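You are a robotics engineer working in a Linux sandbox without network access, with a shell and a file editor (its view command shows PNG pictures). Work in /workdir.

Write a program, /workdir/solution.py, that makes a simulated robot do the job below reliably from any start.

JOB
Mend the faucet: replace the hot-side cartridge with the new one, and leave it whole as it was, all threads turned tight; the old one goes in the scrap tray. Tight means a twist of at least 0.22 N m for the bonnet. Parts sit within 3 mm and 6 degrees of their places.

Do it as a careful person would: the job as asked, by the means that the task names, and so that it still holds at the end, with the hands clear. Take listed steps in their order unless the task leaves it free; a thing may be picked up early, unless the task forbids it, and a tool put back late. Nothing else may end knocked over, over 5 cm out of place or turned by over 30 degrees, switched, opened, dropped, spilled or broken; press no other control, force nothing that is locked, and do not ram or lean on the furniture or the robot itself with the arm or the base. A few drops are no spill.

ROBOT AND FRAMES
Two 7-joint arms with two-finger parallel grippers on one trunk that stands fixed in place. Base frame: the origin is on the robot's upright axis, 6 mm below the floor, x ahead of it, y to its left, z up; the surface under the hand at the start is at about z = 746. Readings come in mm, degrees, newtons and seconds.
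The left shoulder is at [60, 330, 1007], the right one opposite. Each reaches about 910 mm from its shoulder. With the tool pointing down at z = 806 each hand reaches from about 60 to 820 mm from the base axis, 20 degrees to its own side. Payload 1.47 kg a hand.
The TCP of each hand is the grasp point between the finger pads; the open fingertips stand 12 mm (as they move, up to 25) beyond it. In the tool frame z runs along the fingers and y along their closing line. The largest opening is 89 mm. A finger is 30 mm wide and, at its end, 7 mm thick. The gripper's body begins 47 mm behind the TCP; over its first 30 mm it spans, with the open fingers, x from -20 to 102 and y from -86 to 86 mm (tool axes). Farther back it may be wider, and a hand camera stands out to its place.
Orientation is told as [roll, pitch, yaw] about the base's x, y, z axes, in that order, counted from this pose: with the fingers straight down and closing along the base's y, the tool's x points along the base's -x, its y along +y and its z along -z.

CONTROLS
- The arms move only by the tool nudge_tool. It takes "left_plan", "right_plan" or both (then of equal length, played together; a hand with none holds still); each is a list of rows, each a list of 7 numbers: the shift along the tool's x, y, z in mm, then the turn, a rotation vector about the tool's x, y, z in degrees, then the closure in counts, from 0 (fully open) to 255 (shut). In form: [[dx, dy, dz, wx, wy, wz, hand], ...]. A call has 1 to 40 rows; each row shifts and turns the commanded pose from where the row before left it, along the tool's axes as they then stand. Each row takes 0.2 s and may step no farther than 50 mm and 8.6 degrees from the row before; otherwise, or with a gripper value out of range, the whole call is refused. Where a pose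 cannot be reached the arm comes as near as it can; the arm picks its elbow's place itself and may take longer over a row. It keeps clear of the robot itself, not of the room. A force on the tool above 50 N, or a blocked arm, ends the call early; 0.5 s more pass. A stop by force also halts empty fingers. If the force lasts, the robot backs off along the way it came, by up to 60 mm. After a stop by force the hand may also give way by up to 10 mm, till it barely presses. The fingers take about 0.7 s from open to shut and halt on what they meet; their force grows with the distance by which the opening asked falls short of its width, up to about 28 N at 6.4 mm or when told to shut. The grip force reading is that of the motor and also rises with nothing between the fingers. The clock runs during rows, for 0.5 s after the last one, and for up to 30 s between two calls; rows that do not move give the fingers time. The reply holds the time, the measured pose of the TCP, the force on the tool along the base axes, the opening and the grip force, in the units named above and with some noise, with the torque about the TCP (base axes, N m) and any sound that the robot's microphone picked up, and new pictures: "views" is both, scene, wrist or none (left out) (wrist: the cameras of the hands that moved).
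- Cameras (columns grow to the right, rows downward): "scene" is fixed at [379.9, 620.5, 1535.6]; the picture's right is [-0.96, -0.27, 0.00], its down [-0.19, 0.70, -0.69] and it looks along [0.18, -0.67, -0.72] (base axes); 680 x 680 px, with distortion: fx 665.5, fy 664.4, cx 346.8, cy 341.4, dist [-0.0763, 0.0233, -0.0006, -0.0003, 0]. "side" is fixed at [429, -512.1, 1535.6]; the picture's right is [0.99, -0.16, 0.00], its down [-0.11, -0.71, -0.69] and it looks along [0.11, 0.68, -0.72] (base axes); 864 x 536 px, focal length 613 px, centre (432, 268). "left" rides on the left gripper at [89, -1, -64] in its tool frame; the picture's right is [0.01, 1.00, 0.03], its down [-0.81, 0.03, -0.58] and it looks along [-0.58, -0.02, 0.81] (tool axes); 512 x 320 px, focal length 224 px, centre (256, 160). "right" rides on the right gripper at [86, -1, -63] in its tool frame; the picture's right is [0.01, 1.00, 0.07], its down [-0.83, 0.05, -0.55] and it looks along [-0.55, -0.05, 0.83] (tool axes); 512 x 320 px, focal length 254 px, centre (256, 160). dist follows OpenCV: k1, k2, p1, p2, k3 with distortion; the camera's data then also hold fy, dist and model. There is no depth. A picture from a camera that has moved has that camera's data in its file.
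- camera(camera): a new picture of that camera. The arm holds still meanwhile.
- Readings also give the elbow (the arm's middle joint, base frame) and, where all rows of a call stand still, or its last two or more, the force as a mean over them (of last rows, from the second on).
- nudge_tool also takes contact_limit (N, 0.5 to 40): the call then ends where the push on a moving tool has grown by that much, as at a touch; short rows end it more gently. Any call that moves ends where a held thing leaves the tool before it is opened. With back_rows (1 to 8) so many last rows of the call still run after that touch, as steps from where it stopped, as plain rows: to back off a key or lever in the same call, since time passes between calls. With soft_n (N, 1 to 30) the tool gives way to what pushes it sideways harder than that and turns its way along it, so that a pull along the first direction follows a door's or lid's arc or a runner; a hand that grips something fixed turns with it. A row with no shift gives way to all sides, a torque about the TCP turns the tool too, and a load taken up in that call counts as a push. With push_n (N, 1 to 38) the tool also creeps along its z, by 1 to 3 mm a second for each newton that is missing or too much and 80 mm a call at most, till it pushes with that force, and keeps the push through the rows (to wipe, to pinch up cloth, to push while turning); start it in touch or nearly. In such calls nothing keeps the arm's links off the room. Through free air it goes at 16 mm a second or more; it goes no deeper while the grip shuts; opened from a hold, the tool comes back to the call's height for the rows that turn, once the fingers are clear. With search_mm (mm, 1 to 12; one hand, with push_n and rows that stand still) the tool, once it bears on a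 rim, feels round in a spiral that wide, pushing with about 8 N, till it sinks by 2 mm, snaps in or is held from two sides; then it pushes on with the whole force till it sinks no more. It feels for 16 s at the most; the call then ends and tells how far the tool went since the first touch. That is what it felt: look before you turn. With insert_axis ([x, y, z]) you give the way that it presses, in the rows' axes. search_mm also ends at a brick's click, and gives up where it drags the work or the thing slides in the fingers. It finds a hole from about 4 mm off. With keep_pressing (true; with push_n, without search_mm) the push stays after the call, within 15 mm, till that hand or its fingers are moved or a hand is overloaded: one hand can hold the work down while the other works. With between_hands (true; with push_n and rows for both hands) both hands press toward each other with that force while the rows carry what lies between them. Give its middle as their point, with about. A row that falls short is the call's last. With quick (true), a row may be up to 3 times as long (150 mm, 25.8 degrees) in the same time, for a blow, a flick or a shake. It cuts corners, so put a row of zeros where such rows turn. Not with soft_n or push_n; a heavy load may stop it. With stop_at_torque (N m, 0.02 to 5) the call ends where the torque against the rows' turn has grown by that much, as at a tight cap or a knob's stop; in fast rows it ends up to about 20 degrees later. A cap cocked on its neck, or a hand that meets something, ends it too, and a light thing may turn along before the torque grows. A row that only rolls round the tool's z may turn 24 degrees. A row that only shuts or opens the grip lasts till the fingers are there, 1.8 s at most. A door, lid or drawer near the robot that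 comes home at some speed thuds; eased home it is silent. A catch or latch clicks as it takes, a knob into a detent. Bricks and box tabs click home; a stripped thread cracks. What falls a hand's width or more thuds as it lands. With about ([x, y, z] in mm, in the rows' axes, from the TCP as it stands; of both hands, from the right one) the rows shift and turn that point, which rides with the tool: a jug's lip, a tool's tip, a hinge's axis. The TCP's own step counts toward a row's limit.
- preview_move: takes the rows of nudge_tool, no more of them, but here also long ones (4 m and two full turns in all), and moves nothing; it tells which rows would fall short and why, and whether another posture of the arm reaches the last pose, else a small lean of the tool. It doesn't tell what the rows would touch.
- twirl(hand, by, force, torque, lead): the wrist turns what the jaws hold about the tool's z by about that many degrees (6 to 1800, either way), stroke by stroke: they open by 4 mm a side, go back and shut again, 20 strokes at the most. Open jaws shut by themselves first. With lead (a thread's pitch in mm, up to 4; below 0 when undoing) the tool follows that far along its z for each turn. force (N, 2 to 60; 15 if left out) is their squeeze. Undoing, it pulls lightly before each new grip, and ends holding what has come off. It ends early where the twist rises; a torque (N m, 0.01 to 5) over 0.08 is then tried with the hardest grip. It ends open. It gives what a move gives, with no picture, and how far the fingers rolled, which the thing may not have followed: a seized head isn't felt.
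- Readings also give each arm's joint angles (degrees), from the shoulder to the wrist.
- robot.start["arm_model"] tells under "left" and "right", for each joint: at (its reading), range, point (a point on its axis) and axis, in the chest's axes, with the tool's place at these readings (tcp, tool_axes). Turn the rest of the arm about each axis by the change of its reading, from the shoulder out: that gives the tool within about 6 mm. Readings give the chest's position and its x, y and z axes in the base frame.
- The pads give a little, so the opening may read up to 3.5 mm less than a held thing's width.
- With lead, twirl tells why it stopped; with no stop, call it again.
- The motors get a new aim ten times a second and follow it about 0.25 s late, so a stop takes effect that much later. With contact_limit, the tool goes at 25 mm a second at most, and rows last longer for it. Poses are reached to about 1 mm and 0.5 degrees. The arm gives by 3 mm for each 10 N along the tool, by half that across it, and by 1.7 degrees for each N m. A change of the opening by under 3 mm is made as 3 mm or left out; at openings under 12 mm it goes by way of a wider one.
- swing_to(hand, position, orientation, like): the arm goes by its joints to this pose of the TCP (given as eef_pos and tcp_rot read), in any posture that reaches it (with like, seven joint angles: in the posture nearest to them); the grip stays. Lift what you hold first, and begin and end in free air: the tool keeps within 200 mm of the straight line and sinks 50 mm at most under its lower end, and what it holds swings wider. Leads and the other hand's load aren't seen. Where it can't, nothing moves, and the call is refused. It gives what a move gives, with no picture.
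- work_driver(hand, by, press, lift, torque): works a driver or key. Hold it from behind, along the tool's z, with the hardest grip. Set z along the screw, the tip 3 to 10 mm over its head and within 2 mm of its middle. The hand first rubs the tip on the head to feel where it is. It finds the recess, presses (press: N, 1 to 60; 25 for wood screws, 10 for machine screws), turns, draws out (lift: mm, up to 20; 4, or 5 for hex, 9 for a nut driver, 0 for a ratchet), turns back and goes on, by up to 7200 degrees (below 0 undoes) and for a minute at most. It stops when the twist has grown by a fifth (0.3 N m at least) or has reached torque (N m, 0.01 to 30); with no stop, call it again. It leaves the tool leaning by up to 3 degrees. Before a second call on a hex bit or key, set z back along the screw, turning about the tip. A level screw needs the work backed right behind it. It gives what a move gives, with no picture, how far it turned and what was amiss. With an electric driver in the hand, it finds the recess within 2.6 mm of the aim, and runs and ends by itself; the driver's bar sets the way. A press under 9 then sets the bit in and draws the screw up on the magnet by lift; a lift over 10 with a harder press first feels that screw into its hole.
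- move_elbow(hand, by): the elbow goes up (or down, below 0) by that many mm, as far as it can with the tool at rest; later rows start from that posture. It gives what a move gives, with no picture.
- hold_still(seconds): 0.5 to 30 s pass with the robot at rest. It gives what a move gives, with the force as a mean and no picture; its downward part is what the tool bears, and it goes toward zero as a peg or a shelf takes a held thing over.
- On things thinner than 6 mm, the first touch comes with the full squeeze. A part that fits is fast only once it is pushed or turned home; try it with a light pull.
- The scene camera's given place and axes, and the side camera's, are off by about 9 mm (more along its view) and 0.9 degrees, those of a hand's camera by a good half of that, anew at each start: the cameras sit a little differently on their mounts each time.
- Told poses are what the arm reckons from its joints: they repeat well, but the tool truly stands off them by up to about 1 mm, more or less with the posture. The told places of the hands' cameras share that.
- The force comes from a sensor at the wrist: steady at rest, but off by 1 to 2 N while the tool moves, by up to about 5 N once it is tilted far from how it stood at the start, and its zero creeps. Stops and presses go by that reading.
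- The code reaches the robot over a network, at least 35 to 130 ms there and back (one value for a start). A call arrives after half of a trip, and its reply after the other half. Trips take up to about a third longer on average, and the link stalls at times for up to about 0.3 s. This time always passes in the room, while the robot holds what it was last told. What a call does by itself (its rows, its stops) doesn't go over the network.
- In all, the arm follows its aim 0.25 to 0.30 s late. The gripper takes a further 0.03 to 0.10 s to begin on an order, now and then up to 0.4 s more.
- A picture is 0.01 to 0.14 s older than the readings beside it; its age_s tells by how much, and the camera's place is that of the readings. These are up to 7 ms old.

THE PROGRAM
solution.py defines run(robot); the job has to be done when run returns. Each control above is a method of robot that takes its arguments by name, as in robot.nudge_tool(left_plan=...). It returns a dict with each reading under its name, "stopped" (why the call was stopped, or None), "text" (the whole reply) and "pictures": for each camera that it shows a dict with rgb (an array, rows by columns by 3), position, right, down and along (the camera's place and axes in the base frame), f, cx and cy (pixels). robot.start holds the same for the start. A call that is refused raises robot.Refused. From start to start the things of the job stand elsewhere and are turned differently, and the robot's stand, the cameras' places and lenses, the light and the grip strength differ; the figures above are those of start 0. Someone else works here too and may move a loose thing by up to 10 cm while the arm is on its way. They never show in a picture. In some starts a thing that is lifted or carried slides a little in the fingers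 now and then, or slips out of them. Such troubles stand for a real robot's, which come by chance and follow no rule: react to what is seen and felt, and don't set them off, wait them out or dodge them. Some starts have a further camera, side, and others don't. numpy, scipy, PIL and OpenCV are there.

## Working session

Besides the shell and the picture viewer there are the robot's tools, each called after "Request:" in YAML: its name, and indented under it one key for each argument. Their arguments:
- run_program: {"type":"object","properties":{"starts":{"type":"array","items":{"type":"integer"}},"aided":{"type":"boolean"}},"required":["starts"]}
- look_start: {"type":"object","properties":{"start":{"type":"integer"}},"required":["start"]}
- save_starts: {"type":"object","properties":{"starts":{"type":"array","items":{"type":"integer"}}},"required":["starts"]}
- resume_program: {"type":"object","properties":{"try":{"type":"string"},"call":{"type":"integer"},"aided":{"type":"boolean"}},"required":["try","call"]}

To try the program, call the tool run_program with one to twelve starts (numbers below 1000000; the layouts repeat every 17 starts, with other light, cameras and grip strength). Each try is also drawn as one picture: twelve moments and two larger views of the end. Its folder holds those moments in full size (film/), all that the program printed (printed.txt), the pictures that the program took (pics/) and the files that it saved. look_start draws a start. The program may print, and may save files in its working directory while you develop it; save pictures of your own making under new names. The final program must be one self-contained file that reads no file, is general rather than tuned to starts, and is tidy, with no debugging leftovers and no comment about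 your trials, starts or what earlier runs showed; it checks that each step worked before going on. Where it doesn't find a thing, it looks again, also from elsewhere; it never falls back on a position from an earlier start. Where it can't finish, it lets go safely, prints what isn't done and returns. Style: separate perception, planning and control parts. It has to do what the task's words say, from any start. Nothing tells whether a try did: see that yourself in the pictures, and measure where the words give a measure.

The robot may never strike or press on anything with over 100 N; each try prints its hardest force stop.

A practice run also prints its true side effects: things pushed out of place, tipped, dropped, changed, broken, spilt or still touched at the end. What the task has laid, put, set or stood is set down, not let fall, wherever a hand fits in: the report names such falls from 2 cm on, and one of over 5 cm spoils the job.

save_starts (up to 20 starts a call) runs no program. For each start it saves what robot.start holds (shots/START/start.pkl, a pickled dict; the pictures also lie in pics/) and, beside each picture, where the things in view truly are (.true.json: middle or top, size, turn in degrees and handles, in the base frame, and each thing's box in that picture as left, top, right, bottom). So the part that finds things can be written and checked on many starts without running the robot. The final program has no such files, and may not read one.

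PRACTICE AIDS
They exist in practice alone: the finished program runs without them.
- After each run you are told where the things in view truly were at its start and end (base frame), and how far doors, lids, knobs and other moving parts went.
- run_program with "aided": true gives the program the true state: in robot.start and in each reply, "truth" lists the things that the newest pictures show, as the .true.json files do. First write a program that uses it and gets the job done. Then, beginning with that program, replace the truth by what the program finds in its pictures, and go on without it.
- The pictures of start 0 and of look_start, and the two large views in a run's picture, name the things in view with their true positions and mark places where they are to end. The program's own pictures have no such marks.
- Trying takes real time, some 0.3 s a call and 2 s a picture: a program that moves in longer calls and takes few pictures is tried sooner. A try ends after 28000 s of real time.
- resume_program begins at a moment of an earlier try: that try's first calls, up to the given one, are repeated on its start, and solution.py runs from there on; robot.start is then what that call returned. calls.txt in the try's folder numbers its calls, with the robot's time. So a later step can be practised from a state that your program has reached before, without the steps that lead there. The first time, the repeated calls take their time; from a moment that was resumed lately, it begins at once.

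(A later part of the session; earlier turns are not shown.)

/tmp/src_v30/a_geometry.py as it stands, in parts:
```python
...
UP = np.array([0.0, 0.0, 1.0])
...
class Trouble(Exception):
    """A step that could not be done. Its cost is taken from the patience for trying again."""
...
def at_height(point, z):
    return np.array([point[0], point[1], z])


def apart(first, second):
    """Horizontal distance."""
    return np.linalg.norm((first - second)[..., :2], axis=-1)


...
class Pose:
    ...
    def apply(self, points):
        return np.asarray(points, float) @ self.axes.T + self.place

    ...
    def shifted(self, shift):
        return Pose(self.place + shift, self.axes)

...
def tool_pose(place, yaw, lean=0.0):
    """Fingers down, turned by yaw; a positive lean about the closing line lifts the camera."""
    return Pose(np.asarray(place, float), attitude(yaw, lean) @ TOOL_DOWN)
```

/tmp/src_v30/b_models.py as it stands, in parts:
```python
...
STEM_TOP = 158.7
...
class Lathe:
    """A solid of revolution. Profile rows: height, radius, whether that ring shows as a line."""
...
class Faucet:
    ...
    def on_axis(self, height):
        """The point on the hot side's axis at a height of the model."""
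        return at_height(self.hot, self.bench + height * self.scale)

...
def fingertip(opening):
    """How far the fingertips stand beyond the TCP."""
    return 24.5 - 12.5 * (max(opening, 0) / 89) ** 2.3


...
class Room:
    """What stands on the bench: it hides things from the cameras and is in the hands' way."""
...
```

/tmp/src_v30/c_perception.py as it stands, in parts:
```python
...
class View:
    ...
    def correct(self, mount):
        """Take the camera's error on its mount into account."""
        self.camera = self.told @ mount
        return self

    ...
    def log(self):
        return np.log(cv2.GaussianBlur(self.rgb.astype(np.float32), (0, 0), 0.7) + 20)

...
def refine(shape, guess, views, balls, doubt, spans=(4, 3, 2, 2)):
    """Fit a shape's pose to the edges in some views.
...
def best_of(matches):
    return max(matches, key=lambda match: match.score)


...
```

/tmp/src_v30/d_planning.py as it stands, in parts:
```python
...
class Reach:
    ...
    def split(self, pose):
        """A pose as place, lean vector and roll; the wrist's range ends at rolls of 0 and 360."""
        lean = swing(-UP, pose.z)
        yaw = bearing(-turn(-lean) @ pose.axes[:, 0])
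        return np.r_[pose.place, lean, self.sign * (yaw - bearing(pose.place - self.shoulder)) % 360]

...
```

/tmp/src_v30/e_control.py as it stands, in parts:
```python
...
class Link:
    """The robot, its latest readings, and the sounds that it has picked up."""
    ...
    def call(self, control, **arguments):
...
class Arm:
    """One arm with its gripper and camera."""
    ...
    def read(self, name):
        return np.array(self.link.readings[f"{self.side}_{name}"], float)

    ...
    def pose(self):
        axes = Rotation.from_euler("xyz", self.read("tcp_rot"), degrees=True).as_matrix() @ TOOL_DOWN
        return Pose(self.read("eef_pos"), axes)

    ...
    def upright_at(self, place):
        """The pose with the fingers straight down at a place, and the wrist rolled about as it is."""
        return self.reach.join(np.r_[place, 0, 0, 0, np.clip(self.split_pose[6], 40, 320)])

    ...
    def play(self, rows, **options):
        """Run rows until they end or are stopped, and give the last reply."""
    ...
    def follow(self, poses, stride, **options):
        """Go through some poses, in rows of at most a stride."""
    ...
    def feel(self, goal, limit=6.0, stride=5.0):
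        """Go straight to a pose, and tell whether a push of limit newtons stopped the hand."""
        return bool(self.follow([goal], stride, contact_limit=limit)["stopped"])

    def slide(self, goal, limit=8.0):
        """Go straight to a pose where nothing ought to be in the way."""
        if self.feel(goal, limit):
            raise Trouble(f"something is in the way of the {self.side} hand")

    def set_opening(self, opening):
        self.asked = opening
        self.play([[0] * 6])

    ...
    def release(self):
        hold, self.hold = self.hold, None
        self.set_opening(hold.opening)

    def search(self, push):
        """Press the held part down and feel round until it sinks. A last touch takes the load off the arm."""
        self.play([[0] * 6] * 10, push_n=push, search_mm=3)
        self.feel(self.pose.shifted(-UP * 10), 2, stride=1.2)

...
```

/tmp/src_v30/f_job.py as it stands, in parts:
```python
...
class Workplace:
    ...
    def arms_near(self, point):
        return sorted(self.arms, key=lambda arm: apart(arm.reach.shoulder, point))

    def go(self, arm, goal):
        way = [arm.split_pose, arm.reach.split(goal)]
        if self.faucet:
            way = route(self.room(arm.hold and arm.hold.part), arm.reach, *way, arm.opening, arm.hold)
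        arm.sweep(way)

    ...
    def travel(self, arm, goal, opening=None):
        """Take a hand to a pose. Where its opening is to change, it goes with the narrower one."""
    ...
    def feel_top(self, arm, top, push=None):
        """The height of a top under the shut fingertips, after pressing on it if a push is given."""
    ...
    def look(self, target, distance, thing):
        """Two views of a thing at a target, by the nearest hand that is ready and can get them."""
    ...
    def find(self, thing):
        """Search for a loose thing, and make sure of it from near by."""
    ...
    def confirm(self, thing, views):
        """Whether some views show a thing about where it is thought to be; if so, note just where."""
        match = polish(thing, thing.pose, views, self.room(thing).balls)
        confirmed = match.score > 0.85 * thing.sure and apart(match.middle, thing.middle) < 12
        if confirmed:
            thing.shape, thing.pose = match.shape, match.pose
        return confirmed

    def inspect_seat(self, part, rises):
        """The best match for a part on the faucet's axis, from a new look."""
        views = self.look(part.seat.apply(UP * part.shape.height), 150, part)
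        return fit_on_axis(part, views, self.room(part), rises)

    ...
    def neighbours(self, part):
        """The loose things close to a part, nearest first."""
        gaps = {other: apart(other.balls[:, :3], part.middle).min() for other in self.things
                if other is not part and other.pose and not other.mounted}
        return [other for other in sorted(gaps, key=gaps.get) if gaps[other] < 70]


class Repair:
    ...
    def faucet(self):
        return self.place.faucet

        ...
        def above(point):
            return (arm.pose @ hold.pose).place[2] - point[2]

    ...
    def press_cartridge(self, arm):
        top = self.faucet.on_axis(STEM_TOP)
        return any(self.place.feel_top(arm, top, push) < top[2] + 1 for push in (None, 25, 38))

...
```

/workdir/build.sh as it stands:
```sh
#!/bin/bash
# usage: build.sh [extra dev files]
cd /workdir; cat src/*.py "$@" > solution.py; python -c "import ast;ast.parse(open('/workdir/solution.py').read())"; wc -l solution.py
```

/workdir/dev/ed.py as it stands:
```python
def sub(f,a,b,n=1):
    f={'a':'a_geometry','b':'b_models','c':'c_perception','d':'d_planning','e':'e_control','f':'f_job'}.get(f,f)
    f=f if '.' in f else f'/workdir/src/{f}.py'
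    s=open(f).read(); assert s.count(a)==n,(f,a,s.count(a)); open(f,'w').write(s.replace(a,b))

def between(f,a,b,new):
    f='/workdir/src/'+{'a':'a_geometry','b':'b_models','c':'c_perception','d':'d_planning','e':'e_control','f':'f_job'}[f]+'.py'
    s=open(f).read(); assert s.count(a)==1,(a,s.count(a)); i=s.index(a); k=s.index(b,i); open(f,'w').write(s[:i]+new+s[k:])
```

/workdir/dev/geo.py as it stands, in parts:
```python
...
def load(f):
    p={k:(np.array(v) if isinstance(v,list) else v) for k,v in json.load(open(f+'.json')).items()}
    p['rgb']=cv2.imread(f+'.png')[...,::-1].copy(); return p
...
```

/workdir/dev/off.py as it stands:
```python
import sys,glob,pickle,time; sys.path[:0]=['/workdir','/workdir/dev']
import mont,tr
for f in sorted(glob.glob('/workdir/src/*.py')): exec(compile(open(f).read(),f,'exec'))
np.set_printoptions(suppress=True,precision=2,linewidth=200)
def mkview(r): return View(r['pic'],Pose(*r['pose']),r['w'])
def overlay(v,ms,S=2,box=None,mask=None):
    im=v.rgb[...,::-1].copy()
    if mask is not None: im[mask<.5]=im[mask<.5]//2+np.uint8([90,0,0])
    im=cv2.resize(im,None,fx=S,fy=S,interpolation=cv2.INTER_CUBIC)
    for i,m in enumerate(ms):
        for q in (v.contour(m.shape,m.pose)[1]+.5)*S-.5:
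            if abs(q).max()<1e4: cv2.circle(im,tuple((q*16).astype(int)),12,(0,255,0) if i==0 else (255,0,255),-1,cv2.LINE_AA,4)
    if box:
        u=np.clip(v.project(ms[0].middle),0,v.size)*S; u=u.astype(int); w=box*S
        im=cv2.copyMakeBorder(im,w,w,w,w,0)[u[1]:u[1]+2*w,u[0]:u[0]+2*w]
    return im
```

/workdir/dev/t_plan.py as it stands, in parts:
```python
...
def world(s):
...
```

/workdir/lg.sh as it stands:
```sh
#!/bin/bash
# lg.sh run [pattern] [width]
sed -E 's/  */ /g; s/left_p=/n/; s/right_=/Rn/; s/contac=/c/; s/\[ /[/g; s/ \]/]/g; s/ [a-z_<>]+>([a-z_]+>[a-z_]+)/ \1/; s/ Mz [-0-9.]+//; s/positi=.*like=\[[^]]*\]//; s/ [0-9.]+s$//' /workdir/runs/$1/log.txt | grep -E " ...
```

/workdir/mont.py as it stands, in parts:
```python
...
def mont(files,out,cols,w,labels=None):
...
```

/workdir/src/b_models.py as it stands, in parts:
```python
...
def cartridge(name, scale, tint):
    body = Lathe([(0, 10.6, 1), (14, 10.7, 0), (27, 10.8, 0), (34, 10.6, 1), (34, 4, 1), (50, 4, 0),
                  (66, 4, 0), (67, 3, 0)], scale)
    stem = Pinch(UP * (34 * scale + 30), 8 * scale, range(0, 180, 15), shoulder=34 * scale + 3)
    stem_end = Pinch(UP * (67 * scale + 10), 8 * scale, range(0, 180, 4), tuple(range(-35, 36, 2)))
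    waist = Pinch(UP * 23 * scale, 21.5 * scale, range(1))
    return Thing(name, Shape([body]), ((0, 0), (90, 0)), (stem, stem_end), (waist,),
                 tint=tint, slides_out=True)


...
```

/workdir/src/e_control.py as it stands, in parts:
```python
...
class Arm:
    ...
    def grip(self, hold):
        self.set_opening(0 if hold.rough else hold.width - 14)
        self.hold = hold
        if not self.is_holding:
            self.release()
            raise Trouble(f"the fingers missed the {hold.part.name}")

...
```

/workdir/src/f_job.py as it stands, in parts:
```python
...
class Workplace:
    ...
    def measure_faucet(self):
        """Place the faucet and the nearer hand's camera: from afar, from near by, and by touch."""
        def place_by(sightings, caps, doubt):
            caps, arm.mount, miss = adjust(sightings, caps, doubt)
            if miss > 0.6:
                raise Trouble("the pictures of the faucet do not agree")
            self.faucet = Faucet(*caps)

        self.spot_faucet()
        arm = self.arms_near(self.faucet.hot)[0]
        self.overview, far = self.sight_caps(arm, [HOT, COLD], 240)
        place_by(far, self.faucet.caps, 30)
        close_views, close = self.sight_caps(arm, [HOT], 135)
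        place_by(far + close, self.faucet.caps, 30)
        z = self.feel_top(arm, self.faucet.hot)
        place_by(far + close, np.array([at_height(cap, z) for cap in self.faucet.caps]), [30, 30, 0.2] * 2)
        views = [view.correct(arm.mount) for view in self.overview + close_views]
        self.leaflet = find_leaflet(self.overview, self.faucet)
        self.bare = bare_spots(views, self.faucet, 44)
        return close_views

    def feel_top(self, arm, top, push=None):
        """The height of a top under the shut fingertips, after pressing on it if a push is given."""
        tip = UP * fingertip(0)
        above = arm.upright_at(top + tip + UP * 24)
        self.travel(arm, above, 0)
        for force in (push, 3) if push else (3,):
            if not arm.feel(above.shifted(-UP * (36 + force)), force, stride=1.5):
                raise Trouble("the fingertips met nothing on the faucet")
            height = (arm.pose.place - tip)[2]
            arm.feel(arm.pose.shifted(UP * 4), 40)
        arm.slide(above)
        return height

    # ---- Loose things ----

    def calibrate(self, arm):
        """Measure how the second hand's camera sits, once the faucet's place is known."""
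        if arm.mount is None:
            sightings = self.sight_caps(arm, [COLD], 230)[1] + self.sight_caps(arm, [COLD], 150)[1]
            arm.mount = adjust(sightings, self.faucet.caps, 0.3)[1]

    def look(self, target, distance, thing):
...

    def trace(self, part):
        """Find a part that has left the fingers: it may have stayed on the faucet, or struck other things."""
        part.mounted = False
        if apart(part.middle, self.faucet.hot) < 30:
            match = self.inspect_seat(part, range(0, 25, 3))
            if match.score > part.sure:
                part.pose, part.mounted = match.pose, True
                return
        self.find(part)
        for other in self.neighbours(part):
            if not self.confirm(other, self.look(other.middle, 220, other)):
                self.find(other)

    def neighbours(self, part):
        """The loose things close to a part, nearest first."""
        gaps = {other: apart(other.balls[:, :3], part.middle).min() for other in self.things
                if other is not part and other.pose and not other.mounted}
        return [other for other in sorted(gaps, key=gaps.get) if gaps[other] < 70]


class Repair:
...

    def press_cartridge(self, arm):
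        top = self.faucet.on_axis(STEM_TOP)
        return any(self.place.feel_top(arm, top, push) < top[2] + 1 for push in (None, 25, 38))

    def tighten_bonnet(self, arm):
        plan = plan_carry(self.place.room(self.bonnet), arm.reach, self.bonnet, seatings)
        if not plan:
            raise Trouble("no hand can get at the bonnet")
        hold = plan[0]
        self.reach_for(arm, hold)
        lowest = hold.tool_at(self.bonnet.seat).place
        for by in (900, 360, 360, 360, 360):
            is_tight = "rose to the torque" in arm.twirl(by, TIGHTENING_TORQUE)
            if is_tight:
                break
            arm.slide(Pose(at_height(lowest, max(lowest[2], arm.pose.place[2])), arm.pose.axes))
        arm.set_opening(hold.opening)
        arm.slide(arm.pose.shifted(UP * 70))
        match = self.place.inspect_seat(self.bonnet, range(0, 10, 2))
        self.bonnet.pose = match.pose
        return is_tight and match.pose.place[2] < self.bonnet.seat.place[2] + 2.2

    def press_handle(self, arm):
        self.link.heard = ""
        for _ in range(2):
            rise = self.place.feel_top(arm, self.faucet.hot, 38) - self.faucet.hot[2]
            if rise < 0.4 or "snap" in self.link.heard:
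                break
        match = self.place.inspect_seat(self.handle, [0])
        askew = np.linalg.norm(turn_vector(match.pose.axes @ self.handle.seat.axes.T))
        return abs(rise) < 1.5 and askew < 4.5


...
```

```bash
cd /workdir && RUNS="030_start16 029_start15 029_start11 029_start1 022_start16 022_start2 023_start10 030_start12 029_start0 029_start7 029_start8 029_start4"; python dev/t_sup.py $RUNS | grep -E '^(new|old)' > /tmp/sup0.txt &
cd /workdir; sleep 20; python - <<'EOF'
exec(open('dev/ed.py').read())
sub('b','''    body = Lathe([(0, 10.6, 1), (14, 10.7, 0), (27, 10.8, 0), (34, 10.6, 1), (34, 4, 1), (50, 4, 0),
                  (66, 4, 0), (67, 3, 0)], scale)''','''    body = Lathe([(0, 10.6, 1), (14, 10.7, 0), (26, 10.8, 1), (28.9, 10.8, 1), (34, 10.6, 1), (34, 4, 1),
                  (50, 4, 0), (66, 4, 0), (67, 3, 0)], scale)''')
EOF
RUNS="030_start16 029_start15 029_start11 029_start1 022_start16 022_start2 023_start10 030_start12 029_start0 029_start7 029_start8 029_start4"; python dev/t_sup.py $RUNS | grep -E '^(new|old)' > /tmp/sup1.txt; wait; cat /tmp/sup0.txt; echo; cat /tmp/sup1.txt
```

```text
new False far 23 22 38
new False near 16 14 14 19 15 8 11 -17 13 20 16
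new True far 43(0.7) 47(1.3) 60(7.1) 60(2.3) 44(1.8) 54(1.0) 50(1.5) 47(1.2) 40(1.4) 38(0.7) 46(0.4)
new True near 59(0.7) 63(0.5) 53(1.1) 43(1.0) 52(0.6) 62(0.7) 50(1.3) 58(0.9) 47(1.2) 49(1.4) 49(1.3) 44(0.6) 47(1.1) 40(0.9) 41(1.0) 44(6.8) 41(0.9) 66(1.1) 60(0.4) 60(0.8) 58(0.2) 56(0.4)
old False near 15
old True far 37(1.6) 39(1.3) 44(0.3) 38(0.9)
old True near 34(0.5) 42(1.7) 41(0.4) 37(1.6)

new False far 23 24 28
new False near 13 15 10 18 12 8 19 -20 11 18 13
new True far 40(0.9) 38(1.5) 66(6.7) 58(2.2) 38(2.0) 55(0.9) 41(1.5) 39(1.2) 39(1.4) 37(0.9) 46(0.6)
new True near 60(0.7) 63(0.6) 50(1.1) 43(1.4) 54(0.6) 63(0.7) 46(1.5) 61(1.0) 48(1.3) 47(1.5) 46(1.4) 35(0.9) 44(1.2) 40(1.2) 43(0.9) 42(7.0) 43(1.1) 68(1.0) 61(0.4) 60(0.8) 58(0.2) 58(0.5)
old False near 13
old True far 38(1.4) 40(1.2) 44(0.4) 40(1.1)
old True near 37(0.9) 45(1.5) 43(0.1) 40(1.3)
```

```bash
cd /workdir && cat > dev/x_resume.py <<'EOF'

def run(robot):
    link = Link(robot); arm = Arm(link, 'left'); arm.asked = 0
    def show(tag, r):
        T = [(t['centre'], t['tilt']) for t in link.call('camera', camera='left')['truth'] if t['name'] == 'new cartridge']
        print(tag, arm.pose.place.round(1), r['left_tcp_rot'], r['left_force'], r['left_gripper_width'], (r['stopped'] or '')[:20], r['text'].partition('heard:')[2][:10], T)
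    p = tool_pose([676.7, 46.3, 925.9], 105.2)
    if arm.opening > 5:
        show('centre', arm.follow([p], 1.2, contact_limit=10))
        for _ in range(3):
            show('push', arm.follow([arm.pose.shifted(-UP * 70)], 1.8, contact_limit=35))
            show('centre', arm.follow([Pose(at_height(p.place, arm.pose.place[2]), p.axes)], 1.2, contact_limit=10))
    else:
        arm.set_opening(34)
        show('down', arm.follow([p.shifted(-UP * 14)], 5, contact_limit=5))
        arm.set_opening(0)
        show('grip', arm.play([[0]*6]))
        show('push', arm.follow([arm.pose.shifted(-UP * 70)], 1.8, contact_limit=35))
        show('pull', arm.follow([p.shifted(UP * 30)], 5, contact_limit=40))
EOF
./build.sh dev/x_resume.py
```

```text
1841 solution.py
```

Request:
resume_program:
  try: "030_start6"
  call: 131
  aided: true

```text
start 6: the program ran to its end; ended at 410 s after 14 calls; force stops 0; side effects: tap hot is still touched; picture: runs/032_start6/film.png
truly, at the start (base frame, mm): new cartridge middle [613.0, 298.0, 776.0], turned 53.0 degrees; bonnet middle [677.0, 47.0, 871.0], turned 77.0 degrees; hot cross handle middle [677.0, 47.0, 908.0], turned -96.0 degrees; bonnet middle [654.0, -165.0, 870.0], turned -96.0 degrees; cold cross handle middle [654.0, -165.0, 908.0], turned -96.0 degrees; scrap dish top [528.0, -118.0, 745.0], turned -105.0 degrees; dark slat middle [495.0, -726.0, 748.0], turned 176.0 degrees; dark slat middle [527.0, -677.0, 748.0], turned 174.0 degrees; dark slat middle [532.0, -631.0, 748.0], turned 174.0 degrees; dark slat middle [537.0, -586.0, 748.0], turned 174.0 degrees; slatted base middle [534.0, -880.0, 799.0], turned -96.0 degrees; acorn cap middle [648.0, -713.0, 751.0], turned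 115.0 degrees; acorn cap middle [629.0, -555.0, 751.0], turned 39.0 degrees; dark slat middle [587.0, -496.0, 748.0], turned -153.0 degrees; acorn cap middle [716.0, -662.0, 751.0], turned 96.0 degrees
truly, at the end (base frame, mm): new cartridge middle [677.0, 47.0, 874.0], turned 3.0 degrees; bonnet middle [505.0, 223.0, 759.0], turned -133.0 degrees; hot cross handle middle [465.0, 100.0, 755.0], turned -99.0 degrees; bonnet middle [654.0, -165.0, 870.0], turned -96.0 degrees; cold cross handle middle [654.0, -165.0, 908.0], turned -96.0 degrees; hot-side cartridge middle [531.0, -117.0, 780.0], turned -70.0 degrees; scrap dish top [528.0, -118.0, 745.0], turned -105.0 degrees; faucet leaflet middle [867.0, -38.0, 879.0], turned -101.0 degrees; scrap tray middle [528.0, -118.0, 751.0], turned -105.0 degrees; dark slat middle [537.0, -586.0, 748.0], turned 174.0 degrees; dark slat middle [532.0, -631.0, 748.0], turned 174.0 degrees; dark slat middle [587.0, -496.0, 748.0], turned -153.0 degrees
centre [676.5  45.  925.7] [0.2, -0.1, 105.3] [-0.6, -1.2, 0.1] 8.4   [([677.0, 46.0, 895.0], 0)]
push [677.6  44.5 901.9] [0.0, 0.3, 105.2] [1.4, -3.3, -0.5] 7.9 stopped in row 31 (l  [([678.0, 46.0, 874.0], 3)]
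centre [676.5  45.3 902.2] [-0.2, 0.1, 105.5] [3.1, -5.6, -0.6] 7.9   [([677.0, 47.0, 875.0], 1)]
push [677.4  45.8 901.1] [-0.1, 0.3, 105.6] [-3.2, -1.2, 0.4] 7.9 stopped in row 18 (l  [([677.0, 47.0, 874.0], 1)]
centre [677.3  45.7 901.1] [-0.2, 0.2, 105.3] [-1.2, -1.8, 0.0] 7.9   [([677.0, 47.0, 874.0], 1)]
push [677.4  45.9 901.1] [-0.2, 0.3, 105.3] [0.8, -1.2, -0.7] 7.9 stopped in row 16 (l  [([677.0, 47.0, 874.0], 1)]
centre [677.4  45.8 901.1] [0.0, 0.1, 105.3] [2.7, -2.1, -1.2] 7.9   [([677.0, 47.0, 874.0], 1)]
```

Request:
resume_program:
  try: "030_start6"
  call: 152
  aided: true

```text
start 6: the program ran to its end; ended at 449 s after 10 calls; force stops 0; side effects: tap hot is still touched; picture: runs/033_start6/film.png
truly, at the start (base frame, mm): new cartridge middle [613.0, 298.0, 776.0], turned 53.0 degrees; bonnet middle [677.0, 47.0, 871.0], turned 77.0 degrees; hot cross handle middle [677.0, 47.0, 908.0], turned -96.0 degrees; bonnet middle [654.0, -165.0, 870.0], turned -96.0 degrees; cold cross handle middle [654.0, -165.0, 908.0], turned -96.0 degrees; scrap dish top [528.0, -118.0, 745.0], turned -105.0 degrees; dark slat middle [495.0, -726.0, 748.0], turned 176.0 degrees; dark slat middle [527.0, -677.0, 748.0], turned 174.0 degrees; dark slat middle [532.0, -631.0, 748.0], turned 174.0 degrees; dark slat middle [537.0, -586.0, 748.0], turned 174.0 degrees; slatted base middle [534.0, -880.0, 799.0], turned -96.0 degrees; acorn cap middle [648.0, -713.0, 751.0], turned 115.0 degrees; acorn cap middle [629.0, -555.0, 751.0], turned 39.0 degrees; dark slat middle [587.0, -496.0, 748.0], turned -153.0 degrees; acorn cap middle [716.0, -662.0, 751.0], turned 96.0 degrees
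truly, at the end (base frame, mm): new cartridge middle [677.0, 46.0, 927.0], turned 2.0 degrees; bonnet middle [505.0, 223.0, 759.0], turned -133.0 degrees; hot cross handle middle [465.0, 100.0, 755.0], turned -99.0 degrees; bonnet middle [654.0, -165.0, 870.0], turned -96.0 degrees; cold cross handle middle [654.0, -165.0, 908.0], turned -96.0 degrees; hot-side cartridge middle [531.0, -117.0, 780.0], turned -70.0 degrees; scrap dish top [528.0, -118.0, 745.0], turned -105.0 degrees; faucet leaflet middle [867.0, -38.0, 879.0], turned -101.0 degrees; scrap tray middle [528.0, -118.0, 751.0], turned -105.0 degrees; dark slat middle [537.0, -586.0, 748.0], turned 174.0 degrees; dark slat middle [532.0, -631.0, 748.0], turned 174.0 degrees; dark slat middle [587.0, -496.0, 748.0], turned -153.0 degrees
down [676.   46.6 911.7] [0.5, 0.1, 105.0] [0.4, -0.1, -0.2] 34.0   [([679.0, 45.0, 881.0], 6)]
grip [676.5  47.1 911.9] [0.4, 0.1, 105.0] [2.2, 1.6, 0.5] 8.4   [([677.0, 45.0, 881.0], 4)]
push [676.9  45.3 906.4] [0.2, 0.3, 104.9] [1.2, 1.0, 1.8] 8.4 stopped in row 19 (l  [([677.0, 44.0, 878.0], 6)]
pull [676.3  47.6 955.4] [0.0, -0.3, 105.3] [0.5, -0.1, -1.1] 7.9   [([677.0, 46.0, 927.0], 0)]
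```

```bash
cd /workdir && for r in runs/02[1239]* runs/030*; do [ -f $r/log.txt ] || continue; b=$(basename $r); echo "== $b $(head -1 $r/log.txt | grep -o "'hot c', [^]]*]")"; ./lg.sh $b . 150 | awk '/STEP press the handle/{f=1} f' | grep -A1 -E 'insert>|search' | grep -v '^--' | sed -E 's/^#[0-9]+ t[0-9]+ //; s/ j-?[0-9]+,-?[0-9]+//; s/\[[^]]* ([-0-9.]+)\] \[[^]]*\] F/\1 F/; s/ T \(.hot c., \[[0-9]+, -?[0-9]+, ([0-9]+)\].*, ([0-9]+)\)/ =>\1 t\2/; s/insert>feel n[0-9]+ //' | tail -n +3 | tr '\n' ' ' | cut -c1-260; echo; done 2>/dev/null | grep -v '^$' | paste - - | cut -c1-300 | head -50
```

```text
== 021_start12 'hot c', [671, 149, 898]	c4 906.9 F [0.4 0.8 0.] w 59.1 TOUCH 12   =>899 t0 
== 022_start14 'hot c', [678, 72, 897]	== 022_start16 'hot c', [660, 184, 902]
c4 911. F [-1.6 0.2 0.3] w 61.6 TOUCH 13   =>903 t0 	== 022_start2 'hot c', [658, 94, 881]
c4 892.2 F [0.2 0.1 0.8] w 54.5 TOUCH 13   =>882 t0 	== 022_start9 'hot c', [685, 360, 900]
== 023_start0 'hot c', [634, 226, 912]	== 023_start1 'hot c', [694, 169, 921]
== 023_start10 'hot c', [688, 71, 904]	c4 912.6 F [0.9 0.6 0.3] w 58.8 TOUCH 13   =>905 t0 
== 023_start14 'hot c', [678, 72, 897]	c4 907.5 F [0.2 -0.4 0.1] w 58.0 TOUCH 14   =>898 t1 
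== 023_start6 'hot c', [677, 47, 908]	== 023_start9 'hot c', [730, 306, 898]
c4 911.9 F [0.6 -0.8 -1.2] w 57.6 TOUCH 11   =>904 t0 insert>search n10 push_n=15 search=3 908.2 F [-3.6 0.4 1.4] w 57.6 the left tool went since the first t  =>900 t1 	== 029_start0 'hot c', [634, 226, 912]
c4 922.1 F [1.4 -0.4 0.1] w 60.0 TOUCH 13   =>913 t0 	== 029_start1 'hot c', [694, 169, 921]
== 029_start11 'hot c', [647, 79, 900]	c4 910.5 F [-0.1 0. 0.2] w 56.3 TOUCH 14   =>901 t0 
== 029_start13 'hot c', [701, 144, 899]	c4 909.7 F [0.9 -0.1 0.] w 57.6 TOUCH 13   =>900 t0 
== 029_start15 'hot c', [640, 112, 884]	c4 895.2 F [-0.6 -0.5 0.] w 55.9 TOUCH 13   =>885 t0 
== 029_start4 'hot c', [678, 170, 908]	c4 917.6 F [-0.1 1.8 0.5] w 58.8 TOUCH 13   =>909 t1 
== 029_start5 'hot c', [704, 165, 912]	c4 923.9 F [0.2 -1.1 0.5] w 47.4 TOUCH 13   =>913 t0 
== 029_start6 'hot c', [677, 47, 908]	== 029_start7 'hot c', [655, 90, 895]
c4 904.7 F [0. 0.3 0.9] w 55.3 TOUCH 14   =>896 t0 	== 029_start8 'hot c', [686, 119, 885]
c4 897.3 F [-0.4 0.2 0.4] w 53.5 TOUCH 12   =>886 t0 c35 894.1 F [-7.2 1.4 17.3] w 53.5 c10 893.9 F [-5.5 0.9 17.5] w 53.5  =>886 t0 	== 030_start1 'hot c', [694, 169, 921]
c4 930.3 F [-0.3 -0.2 0.] w 62.4 TOUCH 15   =>922 t0 	== 030_start12 'hot c', [671, 149, 898]
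c4 908.5 F [-0.3 0.6 0.4] w 59.1 TOUCH 13   =>899 t1 c35 905.3 F [-9.9 4.3 19.7] w 59.1 heard: snap  =>898 t0 c10 904.9 F [-10.7 3.2 18.8] w 59.1 release>set_opening n1 904.9 F [-0.1 0.6 0.1] w 84.3 	== 030_start15 'hot c', [640, 112, 884]
c4 895.1 F [-0.8 0.2 -0.3] w 55.9 TOUCH 14   =>885 t0 	== 030_start16 'hot c', [660, 184, 902]
c4 910.5 F [-1.1 0.3 0.1] w 61.6 TOUCH 12   =>904 t1 c35 907.7 F [-10.4 1.9 19.7] w 61.6  =>903 t0 c10 907.4 F [-9. 1.3 19.] w 61.6 release>set_opening n1 907.6 F [-0.7 0.6 0.4] w 86.8 	== 030_start5 'hot c', [704, 165, 912]
c4 922.2 F [0.5 0.7 0.4] w 58.8 TOUCH 13   =>913 t0 	== 030_start6 'hot c', [677, 47, 908]
```

```bash
cd /workdir && python - <<'EOF'
exec(open('dev/ed.py').read())
between('e','    def slide(self, goal','    def set_opening','''    def slide(self, goal, limit=8.0):
        """Go straight to a pose where nothing ought to be in the way. An arm under load needs a second go."""
        for _ in range(3):
            if self.feel(goal, limit):
                break
            if np.linalg.norm(self.pose.place - goal.place) < 3:
                return
        raise Trouble(f"something is in the way of the {self.side} hand")

''')
between('e','    def twirl(self','        """Turn what','''    def push(self, home, force):
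        """Push the held part down with a force, then straighten the hand over the pose in which it is home."""
        self.feel(home.shifted(-UP * (10 + force)), force, stride=1.8)
        self.feel(Pose(at_height(home.place, self.pose.place[2]), home.axes), 10)

    def twirl(self, by, torque):
''')
between('f','                arm.feel(home.shifted(-UP * 4), 4, stride=2)','                if above(end) < 3:','''                arm.feel(home.shifted(-UP * 8), 4, stride=2)
                if above(entry) > -2.5 or above(end) > 3 and part is not self.new:
                    arm.search(12)
                for _ in range(2):
                    if part is self.new and above(entry) < -2.5 and above(end) > 1:
                        arm.push(home, 35)
''')
EOF
cat dev/t_plan.py | head -40
cat > dev/t_seat.py <<'EOF'
__name__='x'
exec(open('/workdir/dev/t_plan.py').read())
j=world(6); rec={r['n']:r for r in pickle.load(open('runs/030_start6/rec.pkl','rb'))}
vs=[mkview(rec[n]).correct(Pose(*rec[n]['mount'])) for n in (155,157)]
R=Room(j.faucet,j.place.leaflet,[]); p=j.new; ims=[]
for play,spans in ((0.01,(4,3,2)),(6,(4,3,2)),(6,(7,5,4,3,2))):
    m=best_of(refine(p.shape,p.seat.shifted(UP*r),vs,R.balls,[.2+play/3,.2+play/3,1.5,play,play,8],spans) for r in range(0,25,3))
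    print(play,spans,m.middle,m.pose.tilt,m.score); ims+=[overlay(v,[m],3,60) for v in vs]
mont.mont(ims,'my/m.png',6,260)
EOF
python dev/t_seat.py
```

```text
exec(open('/workdir/dev/off.py').read())
def world(s):
    T=tr.truth(s); top=lambda n:at_height(T[n][0]['centre'],T[n][0]['foot_top_z'][1])
    F=Faucet(top('hot cross handle'),top('cold cross handle'))
    L=[t for f in glob.glob(f'runs/0[01][81]_start{s}/rec.pkl') if f[5:8] in('008','011') for r in pickle.load(open(f,'rb')) for t in r['truth'] if t['name']=='faucet leaflet']
    if L: ax=turn(UP*(L[0]['yaw']+90)); leaf=Pose(at_height(np.array(L[0]['centre'])-ax[:,0]*88,F.bench),ax)
    else: leaf=F.frame@Pose(np.array([110.,0,0]))
    class R: start={}
    j=Repair(R()); j.place.faucet=F; j.place.leaflet=leaf; sc=F.scale
    j.handle,j.bonnet,j.tray,j.old,j.new=j.place.things=[handle(sc),bonnet(sc),scrap_tray(),cartridge('old',sc,False),cartridge('new',sc,True)]
    for p,h in((j.handle,HANDLE_SEAT),(j.bonnet,BONNET_SEAT),(j.old,CARTRIDGE_SEAT)): p.pose=p.seat=Pose(F.on_axis(h),F.frame.axes); p.mounted=True
    j.new.seat=j.old.seat; j.new.pose=Pose(at_height(T['new cartridge'][0]['centre'],F.bench)); t=T['scrap dish'][0]; j.tray.pose=Pose(at_height(t['top'],F.bench),turn(UP*t['yaw']))
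    j.place.bare=np.array([[x,y,F.bench] for x in range(300,620,20) for y in range(-100,600,20)])
    return j
def show(j,tag,part,ch):
    t=time.time(); p=j.plan(part,ch)
    if not p: print(tag,'NONE %.0fs'%(time.time()-t),end=' | '); return None
    arm,h,g=p; print(tag,arm.side[0],'l%.0f'%h.lean+'*'*int(h.width<10 and np.linalg.norm(h.pose.place)>70),'t%.0f'%g.tilt,'gap%.0f/%.0f'%tuple(j.place.room(part).clearance(h.tool_at(q),h.opening) for q in(part.pose,g)),'%.0fs'%(time.time()-t),end=' | ')
    part.pose=g; part.mounted=False; return p
if __name__=='__main__':
  for s in range(17):
    j=world(s); print(s,end=' ')
    show(j,'H',j.handle,j.parkings(j.handle)); show(j,'B',j.bonnet,j.parkings(j.bonnet))
    m,*e=j.tray.pose.apply([(x,0,TRAY_FLOOR) for x in(0,-22,22)])
    show(j,'O',j.old,[partial(placings,x,0) for x in([m],e)])
    if not show(j,'N',j.new,[seatings]): show(j,'Np',j.new,j.parkings(j.new)); show(j,'N',j.new,[seatings])
    print([bool(j.plan(p,[seatings])) for p in(j.bonnet,j.handle)])
0.01 (4, 3, 2) [677.01  46.92 874.32] 1.8685748614844558e-05 0.24437505086864825
6 (4, 3, 2) [676.67  46.45 877.86] 1.7485659899476114 0.2585153900061435
6 (7, 5, 4, 3, 2) [677.86  45.32 883.22] 1.2193832697760607 0.31792192170151645
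```

View /workdir/my/m.png

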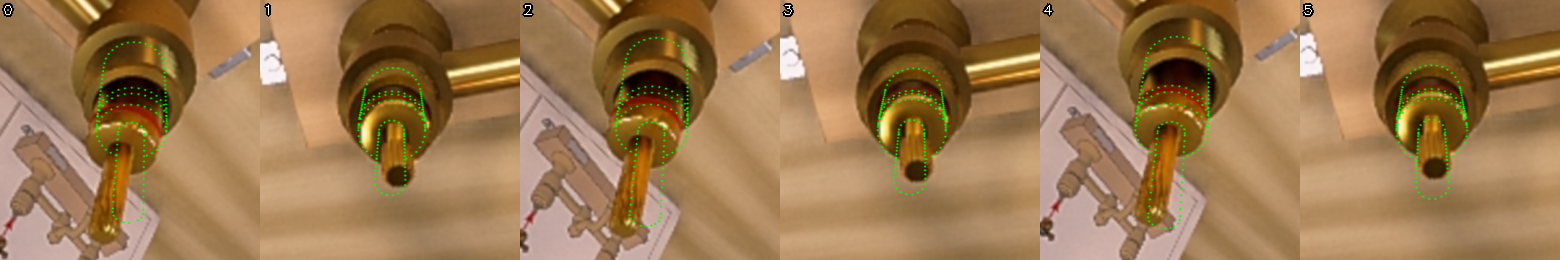

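```bash
cd /workdir && for p in handle bonnet; do echo $p; grep -h "fit_on_axis $p" runs/02[1-9]*/log.txt runs/030*/log.txt | sed -E 's/.* s([0-9.]+) d.*/\1/' | sort -n | tr '\n' ' '; echo; done
```

```text
handle
0.43 0.43 0.45 0.45 0.45 0.46 0.47 0.48 0.48 0.48 0.48 0.48 0.48 0.49 0.49 0.49 0.49 0.49 0.50 0.50 0.50 0.50 0.50 0.51 0.51 0.51 0.51 0.51 0.51 0.52 0.52 0.52 0.52 0.52 0.52 0.53 0.53 0.53 0.54 0.54 0.54 0.55 0.56 0.57 
bonnet
0.46 0.47 0.49 0.50 0.50 0.50 0.51 0.51 0.51 0.52 0.52 0.52 0.53 0.54 0.54 0.55 0.55 0.56 0.57 0.58 
```

```bash
cd /workdir && python - <<'EOF'
exec(open('dev/ed.py').read())
between('f','    def feel_top(self','    # ---- Loose things','''    def feel_top(self, arm, top, push=None, leeway=24):
        """How much higher than expected the shut fingertips find a top; minus infinity where there is none.

        If a push is given, they first press on it.
        """
        touching = arm.upright_at(top + UP * fingertip(0))
        self.travel(arm, touching.shifted(UP * leeway), 0)
        for force in (push, 3) if push else (3,):
            is_met = arm.feel(touching.shifted(-UP * (12 + force)), force, stride=1.5)
            rise = (arm.pose.place - touching.place)[2] if is_met else -np.inf
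            arm.feel(arm.pose.shifted(UP * 4), 40)
        arm.slide(touching.shifted(UP * leeway))
        return rise

''')
sub('f','''        z = self.feel_top(arm, self.faucet.hot)
''','''        z = self.faucet.hot[2] + self.feel_top(arm, self.faucet.hot)
        if np.isinf(z):
            raise Trouble("the hot handle is not felt where it was seen")
''')
between('f','    def trace(self, part)','        self.find(part)\n        for other','''    def find_on_axis(self, part):
        """A part's pose on the faucet's axis, or None. A cartridge hardly shows there, so it is felt for."""
        if part.slides_out:
            top = part.seat.apply(UP * part.shape.height)
            rise = self.feel_top(self.arms_near(top)[0], top, leeway=40)
            return part.seat.shifted(UP * rise) if np.isfinite(rise) else None
        match = self.inspect_seat(part, range(0, 25, 3))
        return match.pose if match.score > part.sure else None

    def trace(self, part):
        """Find a part that has left the fingers: it may have stayed on the faucet, or struck other things."""
        part.mounted = apart(part.middle, self.faucet.hot) < 30
        if part.mounted:
            part.pose = part.seat
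            pose = self.find_on_axis(part)
            if pose:
                part.pose = pose
                return
        part.mounted = False
''')
between('f','    def press_cartridge','    def tighten_bonnet','''    def press_cartridge(self, arm):
        """Feel whether the cartridge is home. Pressing on its stem is safe only for the last bit of the way."""
        for push in (None, 25, 38):
            rise = abs(self.place.feel_top(arm, self.faucet.on_axis(STEM_TOP), push))
            if not 1.5 < rise < 5:
                break
        return rise < 2

''')
sub('f','''            rise = self.place.feel_top(arm, self.faucet.hot, 38) - self.faucet.hot[2]
''','''            rise = self.place.feel_top(arm, self.faucet.hot, 38)
''')
EOF
for r in runs/029* runs/030*; do b=$(basename $r); python - $b <<'EOF'
import re,sys
L=open(f'/workdir/runs/{sys.argv[1]}/log.txt').read()
b,s=map(float,re.findall(r'bench ([0-9.]+) scale ([0-9.]+)',L)[-1])
m=L.partition('STEP seat the new')[2].partition('STEP screw')[0]
z=[float(x.split()[-1]) for x in re.findall(r'feel_top>feel \S+ contac=3 \[([^]]*)\]',m)]
print(sys.argv[1],[round(v-24.5-b-158.7*s,1) for v in z],end='; ')
EOF
done
```

```text
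029_start0 [3.4, 0.2]; 029_start1 [0.0]; 029_start11 [0.2]; 029_start13 [-0.5]; 029_start15 [-0.3]; 029_start4 [-0.4]; 029_start5 [-0.5]; 029_start6 []; 029_start7 [3.4, -0.0]; 029_start8 [-0.3]; 030_start1 [7.9, 0.2]; 030_start12 [0.5]; 030_start15 [0.2]; 030_start16 [-0.3]; 030_start5 [-0.7]; 030_start6 [8.8, 6.8, 6.4]; 
```

```bash
cd /workdir && python - <<'EOF'
exec(open('dev/ed.py').read())
between('f','    def find_on_axis(self','    def neighbours','''    def is_on_axis(self, part):
        """Whether a part is on the faucet's axis; note how. A cartridge hardly shows there, so it is felt for."""
        part.pose = part.seat
        if part.slides_out:
            top = part.seat.apply(UP * part.shape.height)
            rise = self.feel_top(self.arms_near(top)[0], top, leeway=40)
            part.pose = part.seat.shifted(UP * max(rise, 0))
            return np.isfinite(rise)
        match = self.inspect_seat(part, range(0, 25, 3))
        part.pose = match.pose
        return match.score > part.sure

    def trace(self, part):
        """Find a part that has left the fingers: it may have stayed on the faucet, or struck other things."""
        part.mounted = apart(part.middle, self.faucet.hot) < 30 and self.is_on_axis(part)
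        if not part.mounted:
            self.find(part)
            for other in self.neighbours(part):
                if not self.confirm(other, self.look(other.middle, 220, other)):
                    self.find(other)

''')
sub('f','''            if not 1.5 < rise < 5:
                break
        return rise < 2
''','''            if not 1 < rise < 5:
                break
        return rise < 1.5
''')
sub('e','''            self.release()
            raise Trouble(f"the fingers missed''','''            raise Trouble(f"the fingers missed''')
EOF
./build.sh dev/harness.py
```

```text
1924 solution.py
```

Request:
run_program:
  starts: [6,16,1003,1004,1005,1006,1007,1008]
  aided: true

```text
start 6: the program ran to its end; ended at 534 s after 158 calls; force stops 0; side effects: none; picture: runs/034_start6/film.png
truly, at the start (base frame, mm): new cartridge middle [613.0, 298.0, 776.0], turned 53.0 degrees; bonnet middle [677.0, 47.0, 871.0], turned 77.0 degrees; hot cross handle middle [677.0, 47.0, 908.0], turned -96.0 degrees; bonnet middle [654.0, -165.0, 870.0], turned -96.0 degrees; cold cross handle middle [654.0, -165.0, 908.0], turned -96.0 degrees; scrap dish top [528.0, -118.0, 745.0], turned -105.0 degrees; dark slat middle [495.0, -726.0, 748.0], turned 176.0 degrees; dark slat middle [527.0, -677.0, 748.0], turned 174.0 degrees; dark slat middle [532.0, -631.0, 748.0], turned 174.0 degrees; dark slat middle [537.0, -586.0, 748.0], turned 174.0 degrees; slatted base middle [534.0, -880.0, 799.0], turned -96.0 degrees; acorn cap middle [648.0, -713.0, 751.0], turned 115.0 degrees; acorn cap middle [629.0, -555.0, 751.0], turned 39.0 degrees; dark slat middle [587.0, -496.0, 748.0], turned -153.0 degrees; acorn cap middle [716.0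, -662.0, 751.0], turned 96.0 degrees
truly, at the end (base frame, mm): new cartridge middle [676.0, 47.0, 874.0], turned 35.0 degrees; bonnet middle [677.0, 47.0, 870.0], turned -45.0 degrees; hot cross handle middle [677.0, 47.0, 908.0], turned -97.0 degrees; bonnet middle [654.0, -165.0, 870.0], turned -96.0 degrees; cold cross handle middle [654.0, -165.0, 908.0], turned -96.0 degrees; hot-side cartridge middle [530.0, -118.0, 780.0], turned -73.0 degrees; scrap dish top [528.0, -118.0, 745.0], turned -105.0 degrees; dark slat middle [537.0, -586.0, 748.0], turned 174.0 degrees; dark slat middle [532.0, -631.0, 748.0], turned 174.0 degrees; dark slat middle [587.0, -496.0, 748.0], turned -153.0 degrees
The faucet is mended. | END real 516 s cpu 58

start 16: the program ran to its end; ended at 839 s after 240 calls; force stops 0; side effects: none; picture: runs/034_start16/film.png
truly, at the start (base frame, mm): new cartridge middle [490.0, 42.0, 768.0], turned 68.0 degrees; bonnet middle [660.0, 184.0, 865.0], turned 148.0 degrees; hot cross handle middle [660.0, 184.0, 902.0], turned -93.0 degrees; bonnet middle [649.0, -33.0, 863.0], turned -93.0 degrees; cold cross handle middle [649.0, -33.0, 902.0], turned -93.0 degrees; scrap dish top [530.0, -153.0, 736.0], turned -91.0 degrees; scrap tray middle [530.0, -153.0, 744.0], turned -91.0 degrees
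truly, at the end (base frame, mm): new cartridge middle [659.0, 184.0, 868.0], turned 81.0 degrees; bonnet middle [660.0, 184.0, 863.0], turned -16.0 degrees; hot cross handle middle [660.0, 184.0, 902.0], turned -3.0 degrees; bonnet middle [649.0, -33.0, 863.0], turned -93.0 degrees; cold cross handle middle [649.0, -33.0, 902.0], turned -93.0 degrees; hot-side cartridge middle [530.0, -155.0, 773.0], turned -127.0 degrees; scrap dish top [530.0, -153.0, 736.0], turned -91.0 degrees; dark slat middle [556.0, -503.0, 739.0], turned 177.0 degrees; dark slat middle [558.0, -457.0, 739.0], turned 177.0 degrees; dark slat middle [553.0, -549.0, 739.0], turned 177.0 degrees
 handle slipped |  handle slipped | The faucet is mended. | END real 848 s cpu 193

start 1003: the program ran to its end; ended at 616 s after 176 calls; force stops 0; side effects: none; picture: runs/034_start1003/film.png
truly, at the start (base frame, mm): new cartridge middle [479.0, 150.0, 782.0], turned 15.0 degrees; bonnet middle [634.0, 226.0, 876.0], turned -137.0 degrees; hot cross handle middle [634.0, 226.0, 912.0], turned -87.0 degrees; bonnet middle [646.0, 15.0, 874.0], turned -87.0 degrees; cold cross handle middle [646.0, 15.0, 912.0], turned -87.0 degrees; scrap dish top [540.0, -120.0, 750.0], turned -70.0 degrees; scrap tray middle [540.0, -120.0, 758.0], turned -70.0 degrees
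truly, at the end (base frame, mm): new cartridge middle [633.0, 226.0, 878.0], turned 14.0 degrees; bonnet middle [634.0, 226.0, 874.0], turned 27.0 degrees; hot cross handle middle [634.0, 226.0, 912.0], turned -87.0 degrees; bonnet middle [646.0, 15.0, 874.0], turned -87.0 degrees; cold cross handle middle [646.0, 15.0, 912.0], turned -87.0 degrees; hot-side cartridge middle [539.0, -122.0, 786.0], turned -123.0 degrees; scrap dish top [540.0, -120.0, 750.0], turned -70.0 degrees
The faucet is mended. | END real 611 s cpu 84

start 1004: the program ran to its end; ended at 480 s after 208 calls; force stops 0; side effects: none; picture: runs/034_start1004/film.png
truly, at the start (base frame, mm): new cartridge middle [431.0, 109.0, 786.0], turned 169.0 degrees; bonnet middle [694.0, 169.0, 883.0], turned 53.0 degrees; hot cross handle middle [694.0, 169.0, 921.0], turned -94.0 degrees; bonnet middle [680.0, -51.0, 882.0], turned -94.0 degrees; cold cross handle middle [680.0, -51.0, 921.0], turned -94.0 degrees; scrap dish top [582.0, -165.0, 753.0], turned -79.0 degrees
truly, at the end (base frame, mm): new cartridge middle [431.0, 109.0, 786.0], turned 169.0 degrees; bonnet middle [694.0, 169.0, 883.0], turned 53.0 degrees; hot cross handle middle [694.0, 169.0, 921.0], turned -94.0 degrees; bonnet middle [680.0, -51.0, 882.0], turned -94.0 degrees; cold cross handle middle [680.0, -51.0, 921.0], turned -94.0 degrees; scrap dish top [582.0, -165.0, 753.0], turned -79.0 degrees; dark slat middle [570.0, -515.0, 756.0], turned 177.0 degrees; dark slat middle [579.0, -472.0, 756.0], turned 176.0 degrees; dark slat middle [573.0, -564.0, 756.0], turned 176.0 degrees
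 handles' caps cannot be made out |  handles' caps cannot be made out |  handles' caps cannot be made out |  handles' caps cannot be made out |  handles' caps cannot be made out | Stopped, because the handles' caps cannot be made out. Not done: find  | END real 317 s cpu 15

start 1005: the program ran to its end; ended at 495 s after 153 calls; force stops 0; side effects: none; picture: runs/034_start1005/film.png
truly, at the start (base frame, mm): new cartridge middle [724.0, -32.0, 763.0], turned -143.0 degrees; bonnet middle [658.0, 94.0, 848.0], turned 126.0 degrees; hot cross handle middle [658.0, 94.0, 881.0], turned -92.0 degrees; bonnet middle [652.0, -97.0, 847.0], turned -92.0 degrees; cold cross handle middle [652.0, -97.0, 881.0], turned -92.0 degrees; scrap dish top [548.0, -210.0, 735.0], turned -73.0 degrees; scrap tray middle [548.0, -210.0, 742.0], turned -73.0 degrees
truly, at the end (base frame, mm): new cartridge middle [745.0, -42.0, 742.0], turned -127.0 degrees; bonnet middle [455.0, 237.0, 748.0], turned -12.0 degrees; hot cross handle middle [555.0, 218.0, 745.0], turned -81.0 degrees; bonnet middle [652.0, -97.0, 847.0], turned -92.0 degrees; cold cross handle middle [652.0, -97.0, 881.0], turned -92.0 degrees; hot-side cartridge middle [548.0, -212.0, 767.0], turned -106.0 degrees; scrap dish top [548.0, -210.0, 735.0], turned -73.0 degrees; dark slat middle [572.0, -536.0, 739.0], turned 178.0 degrees; dark slat middle [580.0, -474.0, 739.0], turned 174.0 degrees
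 new cartridge slipped |  new cartridge slipped | TROUBLE no hand can get at the new cartridge | TROUBLE no hand can get at the new cartridge | TROUBLE no hand can get at the new cartridge | TROUBLE no hand can get at the new cartridge | TROUBLE no hand can get at the new cartridge | Stopped, because no hand can get at the new cartridge. Not done: seat  | END real 485 s cpu 83

start 1006: the program ran to its end; ended at 1690 s after 560 calls; force stops 0; side effects: none; picture: runs/034_start1006/film.png
truly, at the start (base frame, mm): new cartridge middle [520.0, 214.0, 767.0], turned -90.0 degrees; bonnet middle [634.0, 160.0, 858.0], turned -13.0 degrees; hot cross handle middle [634.0, 160.0, 894.0], turned -90.0 degrees; bonnet middle [633.0, -47.0, 857.0], turned -90.0 degrees; cold cross handle middle [633.0, -47.0, 894.0], turned -90.0 degrees; scrap dish top [551.0, -177.0, 736.0], turned -76.0 degrees; dark slat middle [537.0, -646.0, 739.0], turned 176.0 degrees; dark slat middle [561.0, -572.0, 739.0], turned 180.0 degrees; dark slat middle [559.0, -501.0, 739.0], turned -168.0 degrees; dark slat middle [552.0, -445.0, 739.0], turned -175.0 degrees; dark slat middle [548.0, -373.0, 739.0], turned -171.0 degrees; slatted base middle [588.0, -773.0, 791.0], turned -90.0 degrees
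truly, at the end (base frame, mm): new cartridge middle [635.0, 160.0, 861.0], turned -91.0 degrees; bonnet middle [634.0, 160.0, 857.0], turned 167.0 degrees; hot cross handle middle [634.0, 160.0, 894.0], turned -90.0 degrees; bonnet middle [633.0, -47.0, 857.0], turned -90.0 degrees; cold cross handle middle [633.0, -47.0, 894.0], turned -90.0 degrees; hot-side cartridge middle [552.0, -177.0, 771.0], turned -123.0 degrees; scrap dish top [552.0, -179.0, 736.0], turned -76.0 degrees; dark slat middle [552.0, -445.0, 739.0], turned -175.0 degrees; dark slat middle [559.0, -501.0, 739.0], turned -168.0 degrees; dark slat middle [548.0, -373.0, 739.0], turned -171.0 degrees
 old cartridge slipped |  bonnet slipped |  bonnet slipped | TROUBLE no grip suits the bonnet |  bonnet slipped |  handle slipped |  handle slipped |  handle does not stay where it was seen | The faucet is mended. | END real 1583 s cpu 389

start 1007: the program ran to its end; ended at 599 s after 165 calls; force stops 0; side effects: none; picture: runs/034_start1007/film.png
truly, at the start (base frame, mm): new cartridge middle [447.0, 185.0, 780.0], turned -120.0 degrees; bonnet middle [678.0, 170.0, 871.0], turned -84.0 degrees; hot cross handle middle [678.0, 170.0, 908.0], turned -84.0 degrees; bonnet middle [699.0, -37.0, 871.0], turned -84.0 degrees; cold cross handle middle [699.0, -37.0, 908.0], turned -84.0 degrees; scrap dish top [610.0, -200.0, 749.0], turned -88.0 degrees
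truly, at the end (base frame, mm): new cartridge middle [678.0, 170.0, 875.0], turned -120.0 degrees; bonnet middle [678.0, 170.0, 871.0], turned -55.0 degrees; hot cross handle middle [678.0, 170.0, 908.0], turned -84.0 degrees; bonnet middle [699.0, -37.0, 871.0], turned -84.0 degrees; cold cross handle middle [699.0, -37.0, 908.0], turned -84.0 degrees; hot-side cartridge middle [612.0, -202.0, 784.0], turned -111.0 degrees; scrap dish top [610.0, -200.0, 749.0], turned -88.0 degrees
The faucet is mended. | END real 551 s cpu 53

start 1008: the program ran to its end; ended at 820 s after 241 calls; force stops 0; side effects: none; picture: runs/034_start1008/film.png
truly, at the start (base frame, mm): new cartridge middle [685.0, 257.0, 784.0], turned -17.0 degrees; bonnet middle [704.0, 165.0, 875.0], turned -90.0 degrees; hot cross handle middle [704.0, 165.0, 912.0], turned -90.0 degrees; bonnet middle [703.0, -43.0, 875.0], turned -90.0 degrees; cold cross handle middle [703.0, -43.0, 912.0], turned -90.0 degrees; scrap dish top [597.0, -191.0, 754.0], turned -76.0 degrees; scrap tray middle [597.0, -191.0, 761.0], turned -76.0 degrees
truly, at the end (base frame, mm): new cartridge middle [704.0, 165.0, 879.0], turned -17.0 degrees; bonnet middle [704.0, 165.0, 875.0], turned -83.0 degrees; hot cross handle middle [704.0, 165.0, 912.0], turned -91.0 degrees; bonnet middle [703.0, -43.0, 875.0], turned -90.0 degrees; cold cross handle middle [703.0, -43.0, 912.0], turned -90.0 degrees; hot-side cartridge middle [600.0, -192.0, 789.0], turned -121.0 degrees; scrap dish top [597.0, -191.0, 754.0], turned -76.0 degrees
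 handle does not go onto its seat |  handle does not go onto its seat | The faucet is mended. | END real 785 s cpu 69
```

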